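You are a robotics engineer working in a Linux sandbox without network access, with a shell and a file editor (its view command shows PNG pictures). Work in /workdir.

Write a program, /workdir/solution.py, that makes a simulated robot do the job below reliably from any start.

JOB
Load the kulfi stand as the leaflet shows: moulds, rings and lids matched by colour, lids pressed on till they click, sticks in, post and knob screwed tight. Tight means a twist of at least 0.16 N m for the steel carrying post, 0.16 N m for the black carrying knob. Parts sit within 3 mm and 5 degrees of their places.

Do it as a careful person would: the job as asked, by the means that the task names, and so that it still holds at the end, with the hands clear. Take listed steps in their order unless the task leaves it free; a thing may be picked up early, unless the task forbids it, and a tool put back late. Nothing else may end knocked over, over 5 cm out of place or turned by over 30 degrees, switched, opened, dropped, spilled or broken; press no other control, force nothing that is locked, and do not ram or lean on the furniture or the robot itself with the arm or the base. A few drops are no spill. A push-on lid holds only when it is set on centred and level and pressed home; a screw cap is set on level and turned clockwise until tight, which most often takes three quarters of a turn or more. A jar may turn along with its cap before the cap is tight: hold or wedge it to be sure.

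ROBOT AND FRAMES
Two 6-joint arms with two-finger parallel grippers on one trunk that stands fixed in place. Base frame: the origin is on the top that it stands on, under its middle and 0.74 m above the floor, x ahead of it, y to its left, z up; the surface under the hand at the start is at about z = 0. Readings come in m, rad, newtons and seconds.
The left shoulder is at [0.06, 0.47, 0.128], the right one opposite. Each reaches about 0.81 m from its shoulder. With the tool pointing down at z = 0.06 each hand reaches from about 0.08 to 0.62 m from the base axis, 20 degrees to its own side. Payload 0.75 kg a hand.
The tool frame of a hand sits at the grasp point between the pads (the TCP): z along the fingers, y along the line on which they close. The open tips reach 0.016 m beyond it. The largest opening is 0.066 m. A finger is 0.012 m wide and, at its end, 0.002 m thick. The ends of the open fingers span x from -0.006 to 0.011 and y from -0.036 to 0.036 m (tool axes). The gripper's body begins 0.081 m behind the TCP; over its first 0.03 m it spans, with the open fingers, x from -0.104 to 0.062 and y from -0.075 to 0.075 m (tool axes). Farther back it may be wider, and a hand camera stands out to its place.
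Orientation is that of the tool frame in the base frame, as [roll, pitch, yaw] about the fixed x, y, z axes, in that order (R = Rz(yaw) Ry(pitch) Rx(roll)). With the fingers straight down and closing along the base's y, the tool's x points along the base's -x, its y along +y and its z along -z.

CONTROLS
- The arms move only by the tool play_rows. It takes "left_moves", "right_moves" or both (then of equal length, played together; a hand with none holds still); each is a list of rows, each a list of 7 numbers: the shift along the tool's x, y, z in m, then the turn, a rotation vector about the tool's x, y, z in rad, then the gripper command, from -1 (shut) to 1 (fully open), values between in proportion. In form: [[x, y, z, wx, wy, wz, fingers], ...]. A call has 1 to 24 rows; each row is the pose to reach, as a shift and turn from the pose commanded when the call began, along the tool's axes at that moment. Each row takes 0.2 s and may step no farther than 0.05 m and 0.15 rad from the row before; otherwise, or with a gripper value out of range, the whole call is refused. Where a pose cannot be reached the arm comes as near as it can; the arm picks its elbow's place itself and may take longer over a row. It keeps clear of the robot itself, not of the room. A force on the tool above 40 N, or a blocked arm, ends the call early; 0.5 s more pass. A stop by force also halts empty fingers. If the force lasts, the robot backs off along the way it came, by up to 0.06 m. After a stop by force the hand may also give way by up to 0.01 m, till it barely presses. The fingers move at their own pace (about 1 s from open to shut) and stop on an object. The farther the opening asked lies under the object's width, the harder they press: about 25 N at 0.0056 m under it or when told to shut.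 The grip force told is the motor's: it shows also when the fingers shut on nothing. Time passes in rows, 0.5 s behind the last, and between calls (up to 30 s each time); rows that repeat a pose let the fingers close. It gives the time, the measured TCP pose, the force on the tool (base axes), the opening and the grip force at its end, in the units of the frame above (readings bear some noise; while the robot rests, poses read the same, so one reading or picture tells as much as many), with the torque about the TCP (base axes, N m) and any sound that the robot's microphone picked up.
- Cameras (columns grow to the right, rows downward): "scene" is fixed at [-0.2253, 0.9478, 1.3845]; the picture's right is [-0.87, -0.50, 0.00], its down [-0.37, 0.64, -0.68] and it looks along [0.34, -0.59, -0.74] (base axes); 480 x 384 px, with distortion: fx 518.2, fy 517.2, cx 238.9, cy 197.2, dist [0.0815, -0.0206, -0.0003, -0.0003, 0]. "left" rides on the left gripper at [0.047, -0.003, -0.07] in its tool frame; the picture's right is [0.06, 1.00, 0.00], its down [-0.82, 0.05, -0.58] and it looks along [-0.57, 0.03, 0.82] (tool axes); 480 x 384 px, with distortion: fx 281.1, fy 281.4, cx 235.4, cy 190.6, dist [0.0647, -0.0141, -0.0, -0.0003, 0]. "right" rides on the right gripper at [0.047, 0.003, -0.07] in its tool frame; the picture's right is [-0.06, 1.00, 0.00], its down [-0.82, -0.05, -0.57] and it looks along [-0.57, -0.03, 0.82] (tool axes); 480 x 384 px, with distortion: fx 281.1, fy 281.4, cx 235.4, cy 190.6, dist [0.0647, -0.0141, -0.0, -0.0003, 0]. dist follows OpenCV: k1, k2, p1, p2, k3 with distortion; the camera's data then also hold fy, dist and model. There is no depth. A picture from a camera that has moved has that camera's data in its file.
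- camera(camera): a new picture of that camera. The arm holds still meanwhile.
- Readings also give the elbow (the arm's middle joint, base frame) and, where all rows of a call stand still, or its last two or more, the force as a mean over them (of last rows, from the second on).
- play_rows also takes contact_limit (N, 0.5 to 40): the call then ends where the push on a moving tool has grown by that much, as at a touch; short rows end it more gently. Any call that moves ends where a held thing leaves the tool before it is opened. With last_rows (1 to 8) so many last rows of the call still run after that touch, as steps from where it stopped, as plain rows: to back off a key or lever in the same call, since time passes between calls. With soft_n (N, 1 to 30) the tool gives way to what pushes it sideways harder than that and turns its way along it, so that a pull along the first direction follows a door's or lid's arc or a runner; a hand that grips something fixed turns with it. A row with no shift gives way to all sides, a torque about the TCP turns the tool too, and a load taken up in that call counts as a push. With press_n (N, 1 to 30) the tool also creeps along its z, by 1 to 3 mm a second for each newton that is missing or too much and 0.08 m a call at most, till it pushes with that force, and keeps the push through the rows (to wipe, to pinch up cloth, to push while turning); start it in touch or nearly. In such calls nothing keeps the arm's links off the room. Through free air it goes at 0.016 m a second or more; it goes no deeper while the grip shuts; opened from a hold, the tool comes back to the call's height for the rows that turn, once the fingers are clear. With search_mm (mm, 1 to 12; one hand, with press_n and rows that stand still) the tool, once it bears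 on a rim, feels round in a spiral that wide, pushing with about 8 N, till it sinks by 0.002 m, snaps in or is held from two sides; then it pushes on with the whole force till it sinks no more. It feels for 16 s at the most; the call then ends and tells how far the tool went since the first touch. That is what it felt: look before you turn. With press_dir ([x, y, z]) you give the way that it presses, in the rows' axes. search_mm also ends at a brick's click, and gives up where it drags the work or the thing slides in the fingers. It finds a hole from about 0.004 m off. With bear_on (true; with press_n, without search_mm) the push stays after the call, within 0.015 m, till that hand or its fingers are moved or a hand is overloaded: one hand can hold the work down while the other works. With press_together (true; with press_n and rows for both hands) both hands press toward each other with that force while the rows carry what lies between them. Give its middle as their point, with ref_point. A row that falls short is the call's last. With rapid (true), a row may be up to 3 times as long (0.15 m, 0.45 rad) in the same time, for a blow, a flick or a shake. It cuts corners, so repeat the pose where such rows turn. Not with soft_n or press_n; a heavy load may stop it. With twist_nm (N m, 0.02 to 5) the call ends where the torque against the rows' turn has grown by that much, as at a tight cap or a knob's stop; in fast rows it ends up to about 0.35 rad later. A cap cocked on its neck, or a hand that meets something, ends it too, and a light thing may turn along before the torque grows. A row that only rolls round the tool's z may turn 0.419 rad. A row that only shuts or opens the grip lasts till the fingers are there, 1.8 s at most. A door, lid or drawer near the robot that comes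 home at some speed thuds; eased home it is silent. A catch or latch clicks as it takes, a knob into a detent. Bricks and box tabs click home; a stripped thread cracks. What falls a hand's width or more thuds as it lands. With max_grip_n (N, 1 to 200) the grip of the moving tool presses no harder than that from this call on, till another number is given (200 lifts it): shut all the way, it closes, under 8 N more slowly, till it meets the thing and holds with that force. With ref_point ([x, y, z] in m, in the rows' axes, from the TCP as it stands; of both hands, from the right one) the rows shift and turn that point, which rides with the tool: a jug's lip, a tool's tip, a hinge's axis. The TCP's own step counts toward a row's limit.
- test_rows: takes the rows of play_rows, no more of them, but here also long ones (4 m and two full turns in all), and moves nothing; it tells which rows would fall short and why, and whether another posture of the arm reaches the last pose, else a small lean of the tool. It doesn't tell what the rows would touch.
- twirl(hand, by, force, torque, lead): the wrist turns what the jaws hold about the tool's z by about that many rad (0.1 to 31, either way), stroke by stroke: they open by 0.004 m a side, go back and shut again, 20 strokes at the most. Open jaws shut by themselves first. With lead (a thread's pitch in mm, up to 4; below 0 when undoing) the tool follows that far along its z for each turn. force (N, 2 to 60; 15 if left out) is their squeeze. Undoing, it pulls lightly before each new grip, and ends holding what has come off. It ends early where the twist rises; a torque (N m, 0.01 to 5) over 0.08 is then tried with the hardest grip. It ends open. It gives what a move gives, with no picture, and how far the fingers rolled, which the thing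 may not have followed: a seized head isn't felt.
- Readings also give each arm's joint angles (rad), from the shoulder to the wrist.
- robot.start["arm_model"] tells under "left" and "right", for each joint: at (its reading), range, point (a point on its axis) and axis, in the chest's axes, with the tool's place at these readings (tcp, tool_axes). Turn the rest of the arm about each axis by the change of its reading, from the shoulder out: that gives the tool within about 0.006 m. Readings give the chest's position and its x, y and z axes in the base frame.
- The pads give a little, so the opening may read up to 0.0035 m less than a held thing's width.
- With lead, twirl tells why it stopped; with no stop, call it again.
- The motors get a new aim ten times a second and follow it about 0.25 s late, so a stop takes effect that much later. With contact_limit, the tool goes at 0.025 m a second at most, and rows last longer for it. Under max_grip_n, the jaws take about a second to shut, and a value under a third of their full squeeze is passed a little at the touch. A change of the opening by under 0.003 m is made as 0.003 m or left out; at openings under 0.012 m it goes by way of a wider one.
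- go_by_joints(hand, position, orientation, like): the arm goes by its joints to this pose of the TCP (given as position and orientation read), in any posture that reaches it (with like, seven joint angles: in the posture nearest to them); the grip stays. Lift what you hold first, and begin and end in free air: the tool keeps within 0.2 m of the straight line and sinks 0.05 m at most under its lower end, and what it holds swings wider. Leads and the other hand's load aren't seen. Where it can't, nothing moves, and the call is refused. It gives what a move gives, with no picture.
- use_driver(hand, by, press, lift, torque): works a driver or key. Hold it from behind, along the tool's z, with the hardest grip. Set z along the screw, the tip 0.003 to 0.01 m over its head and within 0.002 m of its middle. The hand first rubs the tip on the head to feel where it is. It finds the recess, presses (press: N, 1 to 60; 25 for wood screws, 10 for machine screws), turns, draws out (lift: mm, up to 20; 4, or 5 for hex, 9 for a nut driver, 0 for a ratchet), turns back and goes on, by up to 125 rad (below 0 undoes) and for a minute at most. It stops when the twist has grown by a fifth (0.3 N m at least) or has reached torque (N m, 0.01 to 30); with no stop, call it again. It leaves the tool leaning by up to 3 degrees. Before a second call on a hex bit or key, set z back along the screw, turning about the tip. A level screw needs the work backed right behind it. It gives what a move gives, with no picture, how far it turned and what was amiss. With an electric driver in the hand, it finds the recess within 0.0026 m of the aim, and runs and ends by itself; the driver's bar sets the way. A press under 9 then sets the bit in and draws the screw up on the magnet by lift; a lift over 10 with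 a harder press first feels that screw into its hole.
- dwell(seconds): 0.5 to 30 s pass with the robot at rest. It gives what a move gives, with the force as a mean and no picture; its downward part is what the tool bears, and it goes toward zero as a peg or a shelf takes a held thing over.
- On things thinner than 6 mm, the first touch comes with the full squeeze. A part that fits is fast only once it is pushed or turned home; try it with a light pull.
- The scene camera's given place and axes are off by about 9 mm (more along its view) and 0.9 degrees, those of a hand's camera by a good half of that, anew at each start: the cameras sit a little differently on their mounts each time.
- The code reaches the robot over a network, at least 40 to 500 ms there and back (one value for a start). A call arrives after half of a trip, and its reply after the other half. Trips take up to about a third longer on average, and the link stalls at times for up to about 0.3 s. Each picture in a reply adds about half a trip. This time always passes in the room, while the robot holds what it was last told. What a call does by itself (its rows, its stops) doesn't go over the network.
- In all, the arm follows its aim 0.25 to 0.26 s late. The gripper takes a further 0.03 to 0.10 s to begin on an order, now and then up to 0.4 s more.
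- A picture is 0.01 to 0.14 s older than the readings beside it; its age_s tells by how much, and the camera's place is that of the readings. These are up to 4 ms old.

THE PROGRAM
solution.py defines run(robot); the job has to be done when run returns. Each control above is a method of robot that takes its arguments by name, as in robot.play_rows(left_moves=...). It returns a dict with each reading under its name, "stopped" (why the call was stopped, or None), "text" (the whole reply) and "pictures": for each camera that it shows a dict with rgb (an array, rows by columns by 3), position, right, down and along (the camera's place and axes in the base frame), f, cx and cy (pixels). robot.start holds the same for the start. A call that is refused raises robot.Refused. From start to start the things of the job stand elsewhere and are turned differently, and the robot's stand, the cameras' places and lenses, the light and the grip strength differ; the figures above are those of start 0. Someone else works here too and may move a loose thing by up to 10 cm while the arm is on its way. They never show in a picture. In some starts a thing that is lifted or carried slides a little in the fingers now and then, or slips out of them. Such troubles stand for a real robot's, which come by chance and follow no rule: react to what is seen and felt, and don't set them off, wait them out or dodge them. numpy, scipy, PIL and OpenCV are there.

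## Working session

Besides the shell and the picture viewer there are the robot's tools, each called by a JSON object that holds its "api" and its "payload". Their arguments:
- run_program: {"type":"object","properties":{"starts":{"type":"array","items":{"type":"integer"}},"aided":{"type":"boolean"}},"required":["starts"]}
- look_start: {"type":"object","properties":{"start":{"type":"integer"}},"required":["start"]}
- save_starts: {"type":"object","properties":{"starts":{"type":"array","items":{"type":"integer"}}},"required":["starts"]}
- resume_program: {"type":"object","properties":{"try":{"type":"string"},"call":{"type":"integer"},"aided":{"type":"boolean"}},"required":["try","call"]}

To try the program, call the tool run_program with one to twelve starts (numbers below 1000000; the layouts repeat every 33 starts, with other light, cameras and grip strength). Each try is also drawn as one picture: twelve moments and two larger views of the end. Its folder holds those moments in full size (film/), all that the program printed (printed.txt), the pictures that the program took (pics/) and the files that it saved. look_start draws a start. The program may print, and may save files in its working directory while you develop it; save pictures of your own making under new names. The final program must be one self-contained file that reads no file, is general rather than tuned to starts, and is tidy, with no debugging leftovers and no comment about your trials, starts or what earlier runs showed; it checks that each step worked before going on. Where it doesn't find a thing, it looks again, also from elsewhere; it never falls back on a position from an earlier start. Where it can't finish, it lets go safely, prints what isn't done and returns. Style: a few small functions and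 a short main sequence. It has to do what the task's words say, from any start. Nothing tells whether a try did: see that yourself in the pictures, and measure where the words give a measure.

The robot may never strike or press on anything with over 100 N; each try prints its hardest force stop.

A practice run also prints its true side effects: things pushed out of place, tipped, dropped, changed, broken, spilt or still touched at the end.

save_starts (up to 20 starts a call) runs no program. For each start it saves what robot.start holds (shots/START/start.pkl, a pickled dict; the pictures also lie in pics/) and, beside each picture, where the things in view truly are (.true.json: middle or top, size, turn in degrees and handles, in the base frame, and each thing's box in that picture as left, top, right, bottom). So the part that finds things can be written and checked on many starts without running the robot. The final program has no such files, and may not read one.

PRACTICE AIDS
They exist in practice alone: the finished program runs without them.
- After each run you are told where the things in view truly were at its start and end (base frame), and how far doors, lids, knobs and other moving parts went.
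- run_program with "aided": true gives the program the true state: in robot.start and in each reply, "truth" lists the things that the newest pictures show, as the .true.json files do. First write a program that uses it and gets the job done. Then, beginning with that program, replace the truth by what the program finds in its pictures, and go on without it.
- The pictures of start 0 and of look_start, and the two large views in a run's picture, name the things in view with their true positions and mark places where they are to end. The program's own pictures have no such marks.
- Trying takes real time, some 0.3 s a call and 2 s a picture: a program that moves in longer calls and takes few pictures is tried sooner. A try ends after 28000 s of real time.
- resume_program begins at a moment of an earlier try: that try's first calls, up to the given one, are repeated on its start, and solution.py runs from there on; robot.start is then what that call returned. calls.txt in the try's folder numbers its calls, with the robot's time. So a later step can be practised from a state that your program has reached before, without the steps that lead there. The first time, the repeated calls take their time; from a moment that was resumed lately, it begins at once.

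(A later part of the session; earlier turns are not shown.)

View /workdir/v/a.png

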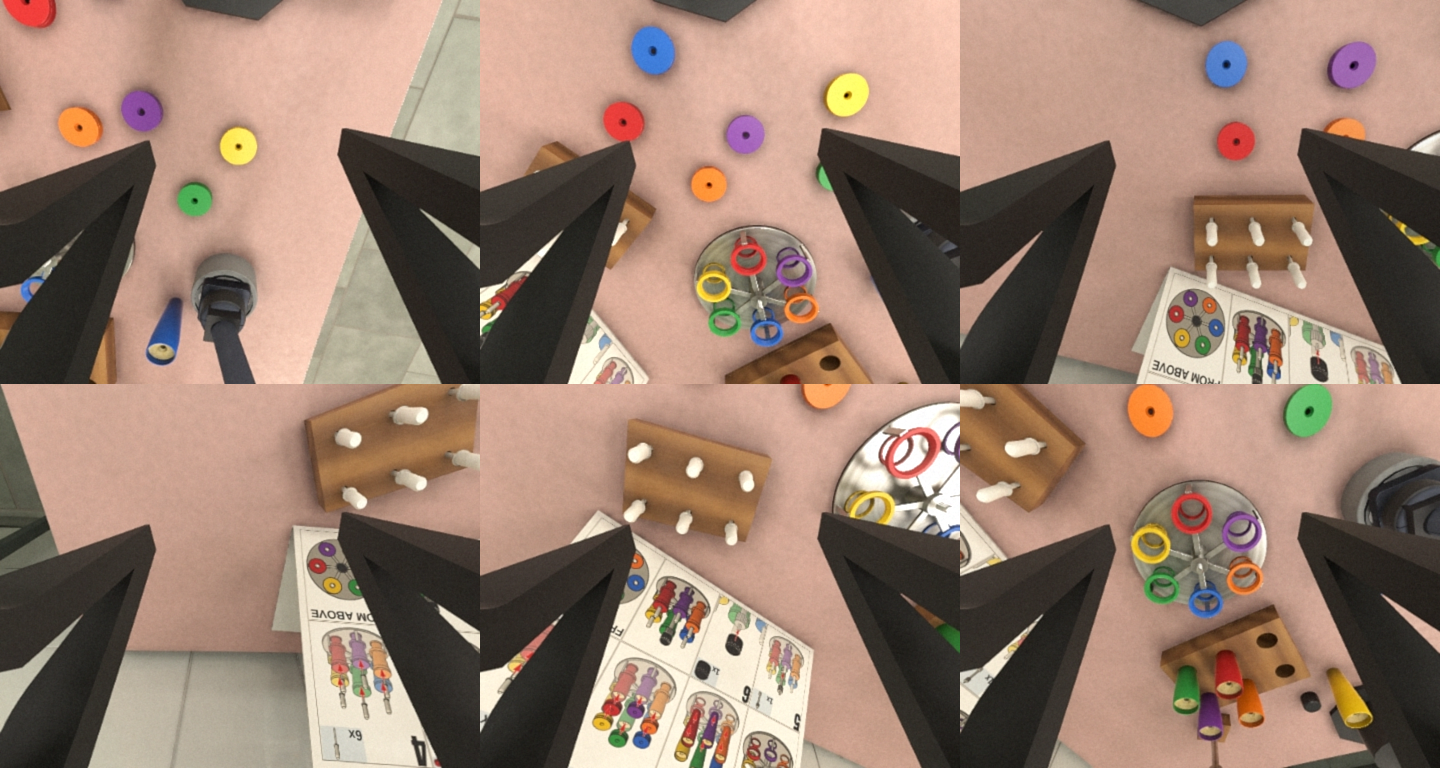

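```bash
cd /workdir && wc -l src/*.py && cat src/a_head.py src/b_arm.py
```

```text
   85 src/a_head.py
  246 src/b_arm.py
  206 src/c_vis.py
  173 src/d_stand.py
  110 src/dev.py
  150 src/e_parts.py
  115 src/f_plan.py
  122 src/g_work.py
  195 src/h_carry.py
  218 src/i_put.py
   47 src/m_main.py
 1667 total
"""Load the kulfi stand: moulds, lids, sticks, post and knob.

Both arms first calibrate their joints and hand cameras on the stand's six rings. Every part is then found by
fitting its outline in the hand pictures, measured again in the fingers, put in its place and checked there.
"""
import collections
import contextlib
import copy
import itertools

import cv2
import numpy as np
from scipy.optimize import least_squares
from scipy.spatial.distance import cdist
from scipy.spatial.transform import Rotation

UP = np.array([0.0, 0.0, 1.0])
COLOURS = ("red", "yellow", "green", "blue", "orange", "purple")  # anticlockwise round the stand


class Trouble(Exception):
    """A step did not work."""


class OutOfReach(Trouble):
    """An arm cannot get where a step needs it."""


class Missed(Trouble):
    """A part landed beside the hole or stud that it was meant for."""


# ---------------------------------------------------------------- poses (4 x 4 matrices)

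def pose(position=(0, 0, 0), turn=(0, 0, 0)):
    T = np.eye(4)
    T[:3, :3] = cv2.Rodrigues(np.asarray(turn, float))[0]
    T[:3, 3] = position
    return T


def twist(x):
    return pose(x[:3], x[3:6])


def untwist(T):
    return np.r_[T[:3, 3], Rotation.from_matrix(T[:3, :3]).as_rotvec()]


def inv(T):
    return np.linalg.inv(T)


def apply(T, points):
    return np.asarray(points) @ T[:3, :3].T + T[:3, 3]


def shifted(T, by):
    return pose(by) @ T


def norm(v):
    return np.linalg.norm(v, axis=-1)


def unit(v):
    return v / np.maximum(norm(v), 1e-12)[..., None]


def heading(angle):
    return np.stack([np.cos(angle), np.sin(angle), np.zeros_like(angle)], axis=-1)


def wrap(angle):
    return (angle + np.pi) % (2 * np.pi) - np.pi


def tool_pose(position, yaw, lean=0.0, roll=0.0):
    """Fingers down, the camera looking toward yaw, the fingers leaning that way by lean."""
    return pose(position, (0, 0, yaw)) @ pose(turn=(0, -lean, 0)) @ pose(turn=(roll, 0, 0)) @ np.diag([-1.0, 1, -1, 1])


def lean_of(T):
    return float(np.arccos(np.clip(T[2, 2], -1, 1)))


# ---------------------------------------------------------------- the arms

JOINTS = [0, 1, 3, 4, 5, 6]
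FRICTION = np.array([[4.7, 0, 5, 4, 3, 7], [0, 26, 12, 0, 18, 0]]) * 1e-3  # rad a joint trails its aim; more per m of lever
SAG = np.array([0, 36, 25, 30, 20, 0]) * 1e-3  # rad it hangs below its aim, per m of lever
JERK = np.array([0, 0, 0.4, 0, 0.6, 0])  # the share of its friction that a joint makes up by itself in a small step
STIFFNESS = np.array([63.0, 200.0, 230.0, 15.0, 82.0, 8.0])  # N m per rad
WIDEST = 0.066
REACH = 0.597  # shoulder to wrist, with the elbow still a little bent
MAST = np.array([-0.045, 0, 0.06, 0.5])  # x, y, radius, top
HAND_CORNERS = list(itertools.product((-0.104, -0.02, 0.07), (-0.075, 0, 0.075), (-0.081, -0.14))) + [(0, -0.036, 0.016), (0, 0.036, 0.016)]


def paces(rows):
    """Shares of a way that takes about that many rows, starting and ending gently."""
    steps = np.ones(1) if rows < 0.4 else np.r_[0.5, np.ones(int(rows)), 0.5]
    return np.cumsum(steps) / steps.sum()


class Arm:
    """One arm. Poses are true ones: the readings corrected by the calibration."""

    def __init__(self, robot, name):
        self.robot, self.name, self.reading = robot, name, robot.start
        model = robot.start["arm_model"][name]
        chest = np.array(robot.start["chest position"])
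        self.rest = np.array(model["at"])[JOINTS]
        self.limits = np.array(model["range"])[JOINTS]
        self.points = np.array(model["point"])[JOINTS] + chest
        self.axes = unit(np.array(model["axis"])[JOINTS])
        self.rest_tool = pose(model["tcp"] + chest, Rotation.from_matrix(np.transpose(model["tool_axes"])).as_rotvec())
        self.shoulder = self.points[1]
        self.hand_length = norm(self.rest_tool[:3, 3] - self.points[4])
        self.side = np.sign(self.shoulder[1])
        self.clockwise = np.r_[np.zeros(5), np.sign(self.axes[5] @ self.rest_tool[:3, 2])]  # the joints that roll the tool so
        self.mount = inv(self.read_tool()) @ camera_pose(robot.start["pictures"][name])
        self.errors = np.zeros(12)  # six joint offsets, then the camera's shift and turn on its mount
        self.aim = self.joints() - self.slack(self.joints())[0]
        self.opening = WIDEST
        self.balance = None
        self.load = None  # the part in the fingers
        self.held, self.taken = None, None  # its pose in the tool frame: now, and when it was gripped
        self.sounds = ""

    def forward(self, q):
        """The tool's pose and the Jacobian."""
        T, points, axes = np.eye(4), [], []
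        for point, axis, angle in zip(self.points, self.axes, q - self.rest):
            points.append(apply(T, point))
            axes.append(T[:3, :3] @ axis)
            step = pose(turn=axis * angle)
            step[:3, 3] = point - step[:3, :3] @ point
            T = T @ step
        T = T @ self.rest_tool
        return T, np.vstack([np.cross(axes, T[:3, 3] - np.array(points)).T, np.transpose(axes)])

    def stretch(self, T):
        return norm(T[:3, 3] - self.hand_length * T[:3, 2] - self.shoulder)

    def roomy(self, T):
        """Whether hand and wrist keep their distance from the arm's own foot and from the camera mast."""
        if norm(apply(T, HAND_CORNERS)[:, :2] - MAST[:2]).min() < MAST[2] + 0.025:
            return False
        wrist = T[:3, 3] - self.hand_length * T[:3, 2] - self.shoulder
        askew = norm(untwist(inv(tool_pose(T[:3, 3], self.bearing(T[:3, 3]))) @ T)[3:])
        needed = 0.138 + min(0.25 * askew, 0.085 if T[2, 3] < 0.08 else 0.035)
        return norm(wrist[:2]) > 0.09 and norm(wrist) > 0.17 and norm(T[:2, 3] - self.shoulder[:2]) > needed

    def slack(self, q):
        """How far each joint sags from its aim in that posture, and how far it sticks either way."""
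        lever = self.forward(q)[1][2]
        return -SAG * lever, FRICTION[0] + FRICTION[1] * np.abs(lever)

    def bearing(self, position):
        return np.arctan2(position[1] - self.shoulder[1], position[0] - self.shoulder[0])

    def solve(self, T, near=None):
        """The joint readings at which the tool is truly at T, or None. A straight wrist gives a little in angle."""
        if self.stretch(T) > REACH + 0.006:
            return None
        waist = self.bearing(T[:3, 3] - self.hand_length * T[:3, 2])
        q = np.array([self.axes[0, 2] * waist, 0.1, 1.2, 0, 0.8, 0] if near is None else near)
        weight, calm = np.array([1, 1, 1, 0.1, 0.1, 0.1]), np.array([0, 0, 0, 1e-5, 0, 0])
        for _ in range(60):
            now, J = self.forward(q + self.errors[:6])
            miss, J = np.r_[T[:3, 3] - now[:3, 3], untwist(T @ inv(now))[3:]], J * weight[:, None]
            step = np.linalg.solve(J.T @ J + np.diag(calm + 1e-5), J.T @ (miss * weight) - calm * q)
            q = q + step / max(1.0, np.abs(step).max() / 0.3)
            if np.abs(step).max() < 1e-4:
                break
        inside = (q > self.limits[:, 0] + 0.04).all() and (q < self.limits[:, 1] - 0.04).all()
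        return q if inside and norm(miss[:3]) < 3e-4 and norm(miss[3:]) < 0.06 else None

    def value(self, key):
        return np.array(self.reading[f"{self.name}_{key}"])

    def joints(self):
        return self.value("joint angles")[JOINTS]

    def read_tool(self):
        return pose(self.value("position"), Rotation.from_euler("xyz", self.value("orientation")).as_rotvec())

    def tool(self, q=None):
        """The tool's pose now, or at joints near the present ones."""
        now = self.joints()
        return self.forward((now if q is None else q) + self.errors[:6])[0] @ inv(self.forward(now)[0]) @ self.read_tool()

    def rows_for(self, a, b):
        step = untwist(inv(self.forward(a)[0]) @ self.forward(b)[0])
        return 1 + int(max(norm(step[:3]) / 0.046, norm(step[3:]) / 0.142))

    def play(self, aims, touching=False, **options):
        """Sends joint aims as rows; tells why the arm was stopped, if it was. In free air, learns where its aim lies."""
        aims = [q for a, b in zip([self.aim, *aims], aims) for q in np.linspace(a, b, self.rows_for(a, b) + 1)[1:]]
        for first in range(0, len(aims), 24):
            back, batch, expected = inv(self.forward(self.aim)[0]), aims[first:first + 24], self.joints()
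            rows = [[*untwist(back @ self.forward(q)[0]).tolist(), 2 * self.opening / WIDEST - 1] for q in batch]
            try:
                self.reading = self.robot.play_rows(**{self.name + "_moves": rows}, **options)
            except self.robot.Refused as refusal:
                raise Trouble(str(refusal)) from refusal
            self.sounds += self.reading.get("heard", "")
            if self.reading["stopped"]:
                self.aim = self.joints()
                return self.reading["stopped"]
            for aim in batch:
                sag, stick = self.slack(aim)
                expected = np.clip(expected, aim + sag - stick, aim + sag + stick)
            self.aim = batch[-1] + (0 if touching else 0.6 * (self.joints() - expected))
        return None

    def line(self, B, step, start=None):
        """Joint readings, a row apart, on the straight way to B; None if out of reach."""
        q = self.joints() if start is None else start
        A, path = self.forward(q + self.errors[:6])[0], []
        way = untwist(inv(A) @ B)
        for share in paces(max(norm(way[:3]) / step, norm(way[3:]) / 0.09)):
            q = self.solve(A @ twist(share * way), q)
            if q is None:
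                return None
            path.append(q)
        return path

    def swing(self, goal, start=None):
        """Joint readings, a row apart, on the straight way in joint space."""
        start = self.joints() if start is None else start
        fine = [self.forward(q)[0] for q in np.linspace(start, goal, 9)]
        moves = np.array([untwist(inv(a) @ b) for a, b in zip(fine, fine[1:])])
        rows = max(8 * norm(moves[:, :3]).max() / 0.036, 8 * norm(moves[:, 3:]).max() / 0.11, np.abs(goal - start).max() / 0.15)
        return [start + share * (goal - start) for share in paces(rows)]

    def follow(self, path, **options):
        """Goes along a path, each joint's aim leading it by its friction."""
        if path is None:
            raise OutOfReach(f"the {self.name} arm cannot reach")
        aims, last = [], self.joints()
        lead = self.aim - last + self.slack(last)[0]
        for q in path:
            going, (sag, stick) = np.abs(q - last) > 0.0015, self.slack(q)
            lead = np.where(going, np.sign(q - last) * stick, lead)
            aims.append(q + lead - sag)
            last = np.where(going, q, last)
        return self.play(aims, **options)

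    def expect_free(self, stopped):
        if stopped:
            raise Trouble(f"the {self.name} hand met something or lost its load")

    def move(self, T, step=0.025, **options):
        self.expect_free(self.follow(self.line(T, step), **options))

    def go(self, T):
        goal = self.solve(T)
        return self.follow(None if goal is None else self.swing(goal))

    def sunk(self, T, point):
        """The joints as they are, but the shoulder turned till that point of the tool is as high as T puts it."""
        q = self.joints()
        for _ in range(3):
            now = apply(self.tool(q), point)
            q[1] += (apply(T, point)[2] - now[2]) / (apply(self.tool(q + [0, 1e-3, 0, 0, 0, 0]), point) - now)[2] * 1e-3
        return q

    def settle(self, T, point, within, ahead=False):
        """Corrects until that point of the tool lies where T puts it; or, ahead, will do so once the shoulder sinks."""
        for attempt in range(10):
            q = self.sunk(T, point) if ahead else self.joints()
            miss = apply(T, point) - apply(self.tool(q), point)
            if norm(miss * [1, 1, 0.6]) < within * (1 + 0.15 * attempt):
                break
            change = self.correction(q, T, point, ahead)
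            sag, stick = self.slack(self.joints())
            aim = self.joints() + change + np.sign(change) * stick * (1 - JERK) - sag
            self.expect_free(self.play([np.where(change != 0, aim, self.aim)]))

    def correction(self, q, T, point, ahead):
        """A small step from q toward T that moves as few joints as it can."""
        now, J = self.tool(q), self.forward(q + self.errors[:6])[1]
        J[:3] += np.cross(J[3:].T, apply(now, point) - now[:3, 3]).T
        weight = np.array([1, 1, 0 if ahead else 0.6, 0.04, 0.04, 0.02])
        miss = np.r_[apply(T, point) - apply(now, point), untwist(T @ inv(now))[3:]] * weight
        J, best = J * weight[:, None], (np.inf, None)
        for used in itertools.product((False, True), repeat=6):
            part = J * used
            change = np.linalg.solve(part.T @ part + 2e-4 * np.eye(6), part.T @ miss)
            cost = norm(miss - J @ change) ** 2 + 0.002 ** 2 * (part ** 2).sum()
            if any(used) and not (ahead and used[1]) and cost < best[0]:
                best = cost, change
        return best[1]

    def over(self, T, gap):
        """The pose from which the shoulder alone sinks the tool by gap to T."""
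        q = self.solve(T, self.joints())
        if q is None:
            raise OutOfReach(f"the {self.name} arm cannot reach")
        q[1] += gap / self.forward(q)[1][2, 1]
        return self.forward(q + self.errors[:6])[0]

    def sink(self, T, point, step=0.003, **options):
        """Lowers that point to the height T gives it by the shoulder alone, which moves it straight down."""
        start, goal = self.joints(), self.sunk(T, point)
        rows = norm(self.tool(goal)[:3, 3] - self.tool()[:3, 3]) / step
        return self.follow([start + share * (goal - start) for share in paces(rows)], touching=True, **options)

    def press(self, force):
        """Changes the downward push at the pads by that much, bending the aim as the load will bend the joints."""
        bend = self.forward(self.joints() + self.errors[:6])[1][2] * -force / STIFFNESS
        return self.play([self.aim + bend] * 2, touching=True)

    def ease(self):
        """Takes away whatever push the arm still exerts."""
        return self.play(np.linspace(self.aim, self.joints() - self.slack(self.joints())[0], 4)[1:], touching=True)

    def twist_felt(self):
        """The torque against a clockwise turn of the tool, joint friction included."""
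        torques = [self.robot.dwell(seconds=0.5)[self.name + "_torque"] for _ in range(2)] + [self.value("torque")]
        return -float(np.mean(torques, axis=0) @ self.read_tool()[:3, 2])

    def set_fingers(self, opening):
        self.opening = float(np.clip(opening, 0, WIDEST))
        self.play([self.aim], touching=True)

    def look(self):
        return View(self.robot.camera(camera=self.name)["pictures"][self.name], self)
```

```bash
cd /workdir && cat src/c_vis.py src/d_stand.py
```

```text
# ---------------------------------------------------------------- pictures and outlines

TABLE_COLOUR = np.array([160.0, 126.0, 114.0])
PAINTS = {  # hue from, to; saturation from, to; brightness from, to; after white balance on the table
    "red": (-14, 10, 0.52, 1, 35, 999),
    "orange": (12, 30, 0.70, 1, 75, 999),
    "yellow": (33, 58, 0.60, 1, 50, 999),
    "green": (80, 155, 0.25, 1, 25, 999),
    "blue": (198, 238, 0.27, 1, 30, 999),
    "purple": (255, 330, 0.25, 1, 28, 999),
    "kulfi": (29, 52, 0.30, 0.60, 70, 999),
    "white": (-30, 330, 0, 0.20, 115, 999),
    "black": (-30, 330, 0, 0.40, 0, 58),
    "grey": (-30, 330, 0, 0.17, 0, 120),
    "steel": (-30, 330, 0, 0.21, 62, 999),
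    "dull": (-30, 330, 0, 0.23, 30, 999),
    "wood": (18, 36, 0.45, 0.75, 55, 190),
    "table": (-2, 22, 0.20, 0.40, 85, 215),
}
ANY = ("any",)  # one paint all over, of no particular colour
FINGER_OUTLINE = np.array([(10, -1.2, 15), (-3, -1.2, 15), (-25, -1, -60), (-25, 100, -60), (3, 100, 15), (3, 32, 15)]) * 1e-3


def camera_pose(picture):
    axes = np.transpose([picture["right"], picture["down"], picture["along"]])
    return pose(picture["position"], Rotation.from_matrix(axes).as_rotvec())


def sample(image, pixels, outside=0):
    pixels = np.asarray(pixels, np.float32)
    return cv2.remap(image, pixels[..., 0], pixels[..., 1], cv2.INTER_LINEAR, borderValue=outside)


class View:
    """A hand camera's picture, with the camera's true pose and the things that may hide others in it."""

    def __init__(self, picture, arm):
        self.arm, self.lens, self.q = arm, picture, arm.joints()
        self.given = inv(arm.forward(self.q)[0]) @ camera_pose(picture)
        self.width = float(arm.value("width"))
        self.update()
        self.rgb = cv2.GaussianBlur(picture["rgb"].astype(np.float32), (0, 0), 0.7)
        self.rgb *= self.white_balance()
        self.hsv = cv2.cvtColor(self.rgb, cv2.COLOR_RGB2HSV)
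        self.hsv[..., 0] = (self.hsv[..., 0] + 30) % 360 - 30
        self.masks, self.things = {}, []
        self.clear = self.beside_fingers()

    def update(self):
        """Takes the poses of tool and camera from the arm's calibration as it stands now."""
        T, self.jacobian = self.arm.forward(self.q + self.arm.errors[:6])
        self.tool = T @ self.given @ inv(self.arm.mount)
        self.camera = T @ self.given @ twist(self.arm.errors[6:])

    def white_balance(self):
        """Channel gains that give the table its usual colour; kept from earlier where little table shows."""
        pixels = self.rgb[::4, ::4].reshape(-1, 3) + 1
        tint, usual = np.log(pixels[:, ::2] / pixels[:, 1:2]), np.log(TABLE_COLOUR[::2] / TABLE_COLOUR[1])
        centre = usual if self.arm.balance is None else usual - np.log(self.arm.balance[::2] / self.arm.balance[1])
        for spread in (0.14, 0.1, 0.07, 0.05) if self.arm.balance is None else (0.05,):
            table = (norm(tint - centre) < spread) & (pixels[:, 1] > 60)
            centre = np.median(tint[table], axis=0) if table.any() else centre
        if table.mean() > 0.15:
            self.arm.balance = (TABLE_COLOUR / np.median(pixels[table], axis=0)).astype(np.float32)
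        return 1.0 if self.arm.balance is None else self.arm.balance

    def beside_fingers(self):
        """1 where the picture is not taken up by the fingers."""
        clear = np.ones(self.rgb.shape[:2], np.float32)
        for side in (-1, 1):
            corners = self.project(apply(self.tool, (FINGER_OUTLINE + [0, self.width / 2, 0]) * [1, side, 1]))
            cv2.fillPoly(clear, [np.round(corners).astype(np.int32)], 0)
        return clear

    def mask(self, *paints):
        for paint in paints:
            if paint not in self.masks:
                low, high = np.reshape(PAINTS[paint], (3, 2)).T
                self.masks[paint] = ((self.hsv >= low) & (self.hsv <= high)).all(axis=2).astype(np.float32)
        return np.maximum.reduce([self.masks[paint] for paint in paints]) * self.clear

    def project(self, points):
        local = (np.asarray(points) - self.camera[:3, 3]) @ self.camera[:3, :3]
        flat = local[..., :2] / np.maximum(local[..., 2:], 1e-3)
        r2, lens = np.minimum((flat ** 2).sum(-1, keepdims=True), 2.0), self.lens
        flat = flat * (1 + lens["dist"][0] * r2 + lens["dist"][1] * r2 ** 2)
        return flat * [lens["f"], lens["fy"]] + [lens["cx"], lens["cy"]]

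    def edges(self, paints, pixels, normals, span):
        """Where the paints end (with none, the sharpest edge) along each normal, to a fraction of a pixel; and which were found."""
        steps = np.arange(-span - 6, span + 6.1, 0.5)
        line = pixels[:, None] + normals[:, None] * steps[:, None]
        rgb, clear = sample(self.rgb, line), sample(self.clear, line) > 0.99

        def at(values, offset):
            return values[:, 12 + offset:len(steps) - 12 + offset]

        before, slope, after = (norm(at(rgb, i + 1) - at(rgb, i - 1)) for i in (-1, 0, 1))
        score = slope * (slope >= before) * (slope >= after) * at(clear, -5) * at(clear, 5)
        score *= np.exp(-0.5 * (steps[12:-12] / span) ** 2)
        if paints and paints != ANY:
            inside = sample(self.mask(*paints), line)
            score *= np.maximum.reduce([at(inside, -3), at(inside, -5), 0.7 * at(inside, -8), 0.5 * at(inside, -12)])
            score *= 1 - np.minimum(at(inside, 3), at(inside, 6))
        best = np.arange(len(score)), score.argmax(axis=1)
        a, b, c = before[best], slope[best], after[best]
        offset = steps[best[1] + 12] + 0.25 * (a - c) / np.minimum(a - 2 * b + c, -1e-6)
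        found = score[best] > 2.5
        return pixels + normals * np.where(found, offset, 0)[:, None], found


class Cone:
    """A round piece of a thing, or a hole: radii r0 and r1 at heights z0 and z1. With paints None it only hides others."""

    def __init__(self, paints, z0, r0, z1, r1, hole=False, at=(0, 0, 0)):
        self.paints, self.z0, self.r0, self.z1, self.r1, self.hole, self.at = paints, z0, r0, z1, r1, hole, np.array(at)

    def outline(self, eye):
        """Points of the outline as seen from eye, the direction it runs in, and the way out of the material."""
        eye, slope = eye - self.at, (self.r1 - self.r0) / (self.z1 - self.z0)
        out = heading(np.linspace(0, 2 * np.pi, 48 if self.r1 > 0.01 else 20, endpoint=False))
        level = self.r0 + slope * (eye[2] - self.z0)
        low = ((out @ eye > level) != self.hole) == (eye[2] > (self.z0 + self.z1) / 2)
        points = out * np.where(low, self.r0, self.r1)[:, None] + np.outer(np.where(low, self.z0, self.z1), UP)
        along = np.cross(UP, out)
        if not self.hole and norm(eye[:2]) > abs(level):
            share = np.linspace(0, 1, int((self.z1 - self.z0) / 0.003) + 2)[1:-1, None]
            for sign in (-1, 1):
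                way = heading(np.arctan2(eye[1], eye[0]) + sign * np.arccos(level / norm(eye[:2])))
                a, b = way * self.r0 + UP * self.z0, way * self.r1 + UP * self.z1
                points, out = np.vstack([points, a + share * (b - a)]), np.vstack([out, 0 * share + way])
                along = np.vstack([along, 0 * share + unit(b - a)])
        return points + self.at, along, (slope * UP - out if self.hole else out - slope * UP)

    def covers(self, eye, points, paints):
        """Which of the points this piece hides; if it has their paints, also those it stands behind."""
        share = np.linspace(0, 1, 12)[:, None]
        far = (self.z0 + share * (self.z1 - self.z0) - eye[2]) / (points[:, 2] - eye[2] + 1e-9)
        across = (eye - self.at)[:2] + far[..., None] * (points - eye)[:, :2]
        within = norm(across) < self.r0 + share * (self.r1 - self.r0) - 1e-4
        return (within & (far > 0) & ((far < 1) | (self.paints == paints != ()))).any(axis=0)


class Edge:
    """A straight edge that hides nothing and is never hidden."""

    paints, hole = (), True

    def __init__(self, a, b):
        self.points = np.linspace(a, b, 20)[2:-2]

    def outline(self, eye):
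        along = np.gradient(self.points, axis=0)
        return self.points, unit(along), unit(np.cross(along, self.points - eye))


def trace(view, shape, T, span, others):
    """Pairs the shape's outline with edges in the picture: model points, edge pixels, normals, and how many should show."""
    eye, pieces, shown = apply(inv(T), view.camera[:3, 3]), [(np.zeros((0, 3)), np.zeros((0, 2)), np.zeros((0, 2)))], 0
    for cone in (cone for cone in shape if cone.paints is not None):
        points, along, out = cone.outline(eye)
        bare = sample(view.clear, view.project(apply(T, points))[None])[0] > 0.99
        for cones, S in [(shape * (not cone.hole), np.eye(4))] + [(cones, inv(P) @ T) for cones, P in others]:
            for other in cones:
                if other is not cone and not other.hole and bare.any():
                    bare &= ~other.covers(apply(S, eye), apply(S, points), () if cone.hole else cone.paints)
        if bare.any():
            points, along, out = points[bare], along[bare], out[bare]
            pixels = view.project(apply(T, points))
            normals = unit(view.project(apply(T, points + 1e-5 * along)) - pixels)[:, ::-1] * [1, -1]
            normals *= np.sign(((view.project(apply(T, points + 1e-5 * out)) - pixels) * normals).sum(1))[:, None]
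            edge, found = view.edges(cone.paints, pixels, normals, span)
            shown += len(points)
            pieces.append((points[found], edge[found], normals[found]))
    return (*(np.concatenate(x) for x in zip(*pieces)), shown)


class Fit:
    """A shape's pose fitted to its outline in some views.

    play: how far each freedom may give, turning about the height pivot. own: the things that the shape stands for.
    """

    def __init__(self, views, shape, T, play, spans=(8, 5, 3, 2), pivot=0.0, own=()):
        play, x = np.maximum(play, 1e-7), np.zeros(6)
        before, after = T @ pose(pivot * UP), pose(-pivot * UP)

        def misses(x):
            S = before @ twist(x) @ after
            return np.concatenate([((view.project(apply(S, points)) - edge) * normals).sum(1)
                                   for view, (points, edge, normals, _) in zip(views, traces)])

        for span in spans:
            traces = [trace(view, shape, before @ twist(x) @ after, span,
                            [(thing.body, P) for thing, P in view.things if thing not in own]) for view in views]
            for scale in (span / 2, span / 4, span / 5):
                miss = misses(x)
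                J = np.transpose([(misses(x + d) - miss) / 1e-6 for d in 1e-6 * np.eye(6)])
                weight = 1 / (1 + (miss / scale) ** 2)
                self.information = J.T @ (J * weight[:, None])
                x = x - np.linalg.solve(self.information + np.diag(play ** -2.0), J.T @ (miss * weight) + x / play ** 2)
        self.shape, self.pose, self.change = shape, before @ twist(x) @ after, x
        self.count = int((np.abs(misses(x)) < 0.4 * spans[-1]).sum())
        shown = sum(t[3] for t in traces)
        self.share, self.score = self.count / max(1, shown), 1.5 * self.count - 0.5 * shown

# ---------------------------------------------------------------- the stand and the calibration

RING_SPREAD, RING_TOP = 0.068, 0.047
RING_PLACES = dict(zip(COLOURS, RING_SPREAD * heading(np.arange(6) * np.pi / 3)))
RINGS = [Cone((colour,), RING_TOP - 0.0074, r0, RING_TOP, r1, hole, at) for colour, at in RING_PLACES.items()
         for r0, r1, hole in ((0.0248, 0.0248, False), (0.0177, 0.0183, True))]
PAD_CORNERS = np.array([(8.3, 33.27, 16), (-2.2, 33.27, 16), (-7.3, 33.27, -14)]) * 1e-3
PAD_EDGES = [Edge(a * side, b * side) for a, b in zip(PAD_CORNERS, PAD_CORNERS[1:]) for side in ([1, 1, 1], [1, -1, 1])]
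ERROR_SIZES = np.r_[0.025, 0.01, 0.01, 0.06, 0.04, 0.07, [0.007] * 3, [0.01] * 3]
CELL = 0.003


def floor_grid(centre, half, height):
    """A level patch of points, CELL apart, indexed by x and then y."""
    xs, ys = (middle + np.arange(-size, size + 1e-9, CELL) for middle, size in zip(centre, np.broadcast_to(half, 2)))
    return np.stack(np.meshgrid(xs, ys, [height], indexing="ij"), axis=-1)[:, :, 0]


def band(inner, outer):
    """A kernel that averages over the ring between two radii."""
    steps = np.arange(-int(outer / CELL), int(outer / CELL) + 1) * CELL
    radius = np.hypot(*np.meshgrid(steps, steps))
    kernel = ((radius >= inner) & (radius <= outer)).astype(np.float32)
    return kernel / kernel.sum()


def colour_pattern(view, near, half, heights):
    """Where the six colours best lie round a middle, each at its height: that pose, and each colour's point and pixel."""
    grid, pixels, scores = floor_grid(near, half + 0.1, 0), [], []
    for colour, height in zip(COLOURS, heights):
        pixels.append(view.project(grid + height * UP))
        flat, hollow = sample(view.mask(colour), pixels[-1]), 0.3 * (height < RING_TOP)
        scores.append(cv2.filter2D(flat, -1, band(0.017, 0.026)) - hollow * cv2.filter2D(flat, -1, band(0, 0.012)))
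    slack = [cv2.dilate(score, np.ones((5, 5))) + 0.2 * score for score in scores]
    best = (2, None, None)
    for yaw in np.radians(np.arange(0, 360, 5)):
        cells = np.round(RING_SPREAD * heading(yaw + np.arange(6) * np.pi / 3)[:, :2] / CELL).astype(int)
        total = sum(np.roll(score, -cell, axis=(0, 1)) for score, cell in zip(slack, cells))[33:-33, 33:-33]
        if total.max() > best[0]:
            middle = np.add(np.unravel_index(total.argmax(), total.shape), 33)
            best = total.max(), pose(grid[tuple(middle)], (0, 0, yaw)), middle + cells
    if best[1] is None:
        return None, []
    pairs = []
    for score, pixel, (i, j), place, height in zip(scores, pixels, best[2], RING_PLACES.values(), heights):
        patch = score[i - 4:i + 5, j - 4:j + 5]
        if patch.max() > 0.4:
            pairs.append((place + height * UP, pixel[i - 4:i + 5, j - 4:j + 5][np.unravel_index(patch.argmax(), patch.shape)]))
    return best[1], pairs


def spot_stand(view, near, half, heights, play):
    """The stand's rough pose in one view, from the pattern of its colours; or None."""
    start, pairs = colour_pattern(view, near, half, heights)
    if len(pairs) < 3:
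        return None
    model, seen = map(np.array, zip(*pairs))
    x = least_squares(lambda x: np.r_[(view.project(apply(start @ twist(x), model)) - seen).ravel(), x / play],
                      np.zeros(6), loss="soft_l1", f_scale=2, x_scale=play).x
    return start @ twist(x)


def sight_stand(view, near, half):
    """The empty stand fitted in one view with all six freedoms, or None."""
    rough = spot_stand(view, near, half, [RING_TOP - 0.003] * 6, np.r_[0.03, 0.03, 0.015, 0.06, 0.06, 0.2] / 2)
    if rough is not None:
        fit = Fit([view], RINGS, rough, np.r_[[0.03] * 3, [0.15] * 3], spans=(6, 5, 4, 3, 2))
        if fit.count > 170 and fit.share > 0.5:
            return fit
    return None


def sight_fingers(views):
    """The open fingers fitted in what the views have in common."""
    view = copy.copy(views[0])
    view.rgb, view.clear = np.median([view.rgb for view in views], axis=0), np.ones_like(view.clear)
    fit = Fit([view], PAD_EDGES, view.tool, np.r_[[0.004] * 3, [0.008] * 3], spans=(14, 8, 4, 2))
    return view, fit, inv(view.camera) @ fit.pose


def motion_of(T, point):
    """Turns a small shift of a point and turn about it, in base axes, into a twist of the frame T."""
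    R, lever = T[:3, :3].T, np.cross(np.eye(3), T[:3, 3] - point).T
    return np.block([[R, R @ lever], [np.zeros((3, 3)), R]])


def adjust(arms, sightings):
    """Fits the arms' errors and the stand's place to the sightings; gives the stand's pose and each misfit."""
    prior = np.r_[np.tile(ERROR_SIZES, len(arms)), 1, 1, 1] ** -2.0
    first = sightings[0][1].pose
    stand = pose(first[:3, 3] * [1, 1, 0], (0, 0, np.arctan2(first[1, 0], first[0, 0])))
    for round_ in range(12):
        H, misfits = np.diag(prior), []
        gradient = prior * np.r_[np.concatenate([arm.errors for arm in arms]), 0, 0, 0]
        for view, fit, seen in sightings:
            view.update()
            J, first_column = np.zeros((6, len(prior))), 12 * arms.index(view.arm)
            J[:, first_column + 6:first_column + 12] = motion_of(seen, np.zeros(3))
            target, noise = view.tool, (0.00005, 0.01)
            if fit.shape is RINGS:
                J[:, first_column:first_column + 6] = motion_of(stand, view.tool[:3, 3]) @ view.jacobian
                J[[0, 1, 5], [-3, -2, -1]] = -1
                target, noise = stand, (0.0004, 0.001)
            weight = inv(0.25 * inv(fit.information) + np.diag(np.repeat(noise, 3) ** 2))
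            miss = untwist(inv(target) @ view.camera @ seen)
            misfits.append(np.sqrt(miss @ weight @ miss))
            weight /= 1 + (misfits[-1] / 5) ** 2 * (round_ > 2)
            H, gradient = H + J.T @ weight @ J, gradient + J.T @ weight @ miss
        step = -np.linalg.solve(H, gradient)
        for arm, change in zip(arms, step[:-3].reshape(-1, 12)):
            arm.errors = arm.errors + change
        stand = stand @ pose((step[-3], step[-2], 0), (0, 0, step[-1]))
    return stand, np.array(misfits)


def eye_on(arm, point, distance, yaw, lean, roll=0.0, ray=(-0.24, 0, 0.97)):
    """The tool pose whose camera sees the point along that ray (tool axes), yaw counted from the shoulder."""
    T = tool_pose((0, 0, 0), arm.bearing(point) + yaw, lean, roll)
    return shifted(T, point - apply(T, arm.mount[:3, 3] + distance * np.array(ray)))


def parked(arm):
    place = arm.shoulder * [1, 1, 0] + [0.3, 0.04 * arm.side, 0.27]
    return tool_pose(place, arm.bearing(place), 0.15)


def find_stand(arm):
    """Looks over the middle of the table until the stand shows."""
    for x, y in ((0.33, 0), (0.25, 0.08), (0.41, 0.08), (0.41, -0.08), (0.25, -0.08), (0.17, 0)):
        arm.go(eye_on(arm, np.array([x, y, 0.0]), 0.42, 0, 0.3))
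        view = arm.look()
        fit = sight_stand(view, (x, y), 0.2)
        if fit:
            return view, fit, inv(view.camera) @ fit.pose
    raise Trouble("the stand is nowhere to be seen")


def calibration_poses(arm, centre):
    """Views of the stand from wrist postures that differ as much as the reach allows."""
    for yaw, lean, roll in ((0, 0.75, 0), (0.6, 0.5, 0.3), (1.4, 0.3, 0.1), (0.7, 0.2, -0.35), (0, -0.25, 0),
                            (-0.7, 0.2, 0.35), (-1.4, 0.3, -0.1), (-0.6, 0.5, -0.3), (0, 0.3, 0)):
        for extra, distance in itertools.product(np.arange(0, 0.7, 0.07), (0.25, 0.29, 0.33, 0.38)):
            T = eye_on(arm, centre + RING_TOP * UP, distance, yaw, lean, roll)
            T = pose(centre) @ pose(turn=-extra * heading(arm.bearing(centre) + np.pi / 2)) @ pose(-centre) @ T
            if T[2, 3] > 0.185 and arm.stretch(T) < REACH - 0.005 and arm.solve(T) is not None:
                yield T
                break


def calibrate(table):
    """Calibrates both arms on the stand and notes where it is."""
    arms, sightings = table.arms, []
    for arm in arms:
        arm.errors = np.zeros(12)
    for arm, other in (arms, arms[::-1]):
        other.go(parked(other))
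        table.busy = arm
        sightings.append(find_stand(arm))
        stand, _ = adjust(arms, sightings)
        for T in calibration_poses(arm, stand[:3, 3]):
            arm.go(T)
            view = arm.look()
            fit = sight_stand(view, stand[:2, 3], 0.07)
            if fit:
                sightings.append((view, fit, inv(view.camera) @ fit.pose))
                stand, _ = adjust(arms, sightings)
        views = [view for view, *_ in sightings if view.arm is arm]
        sightings.append(sight_fingers(views))
        stand, misfits = adjust(arms, sightings)
        if len(views) < 5 or (misfits > 12).sum() > 2:
            raise Trouble("its pictures do not agree")
    table.stand.found = stand
```

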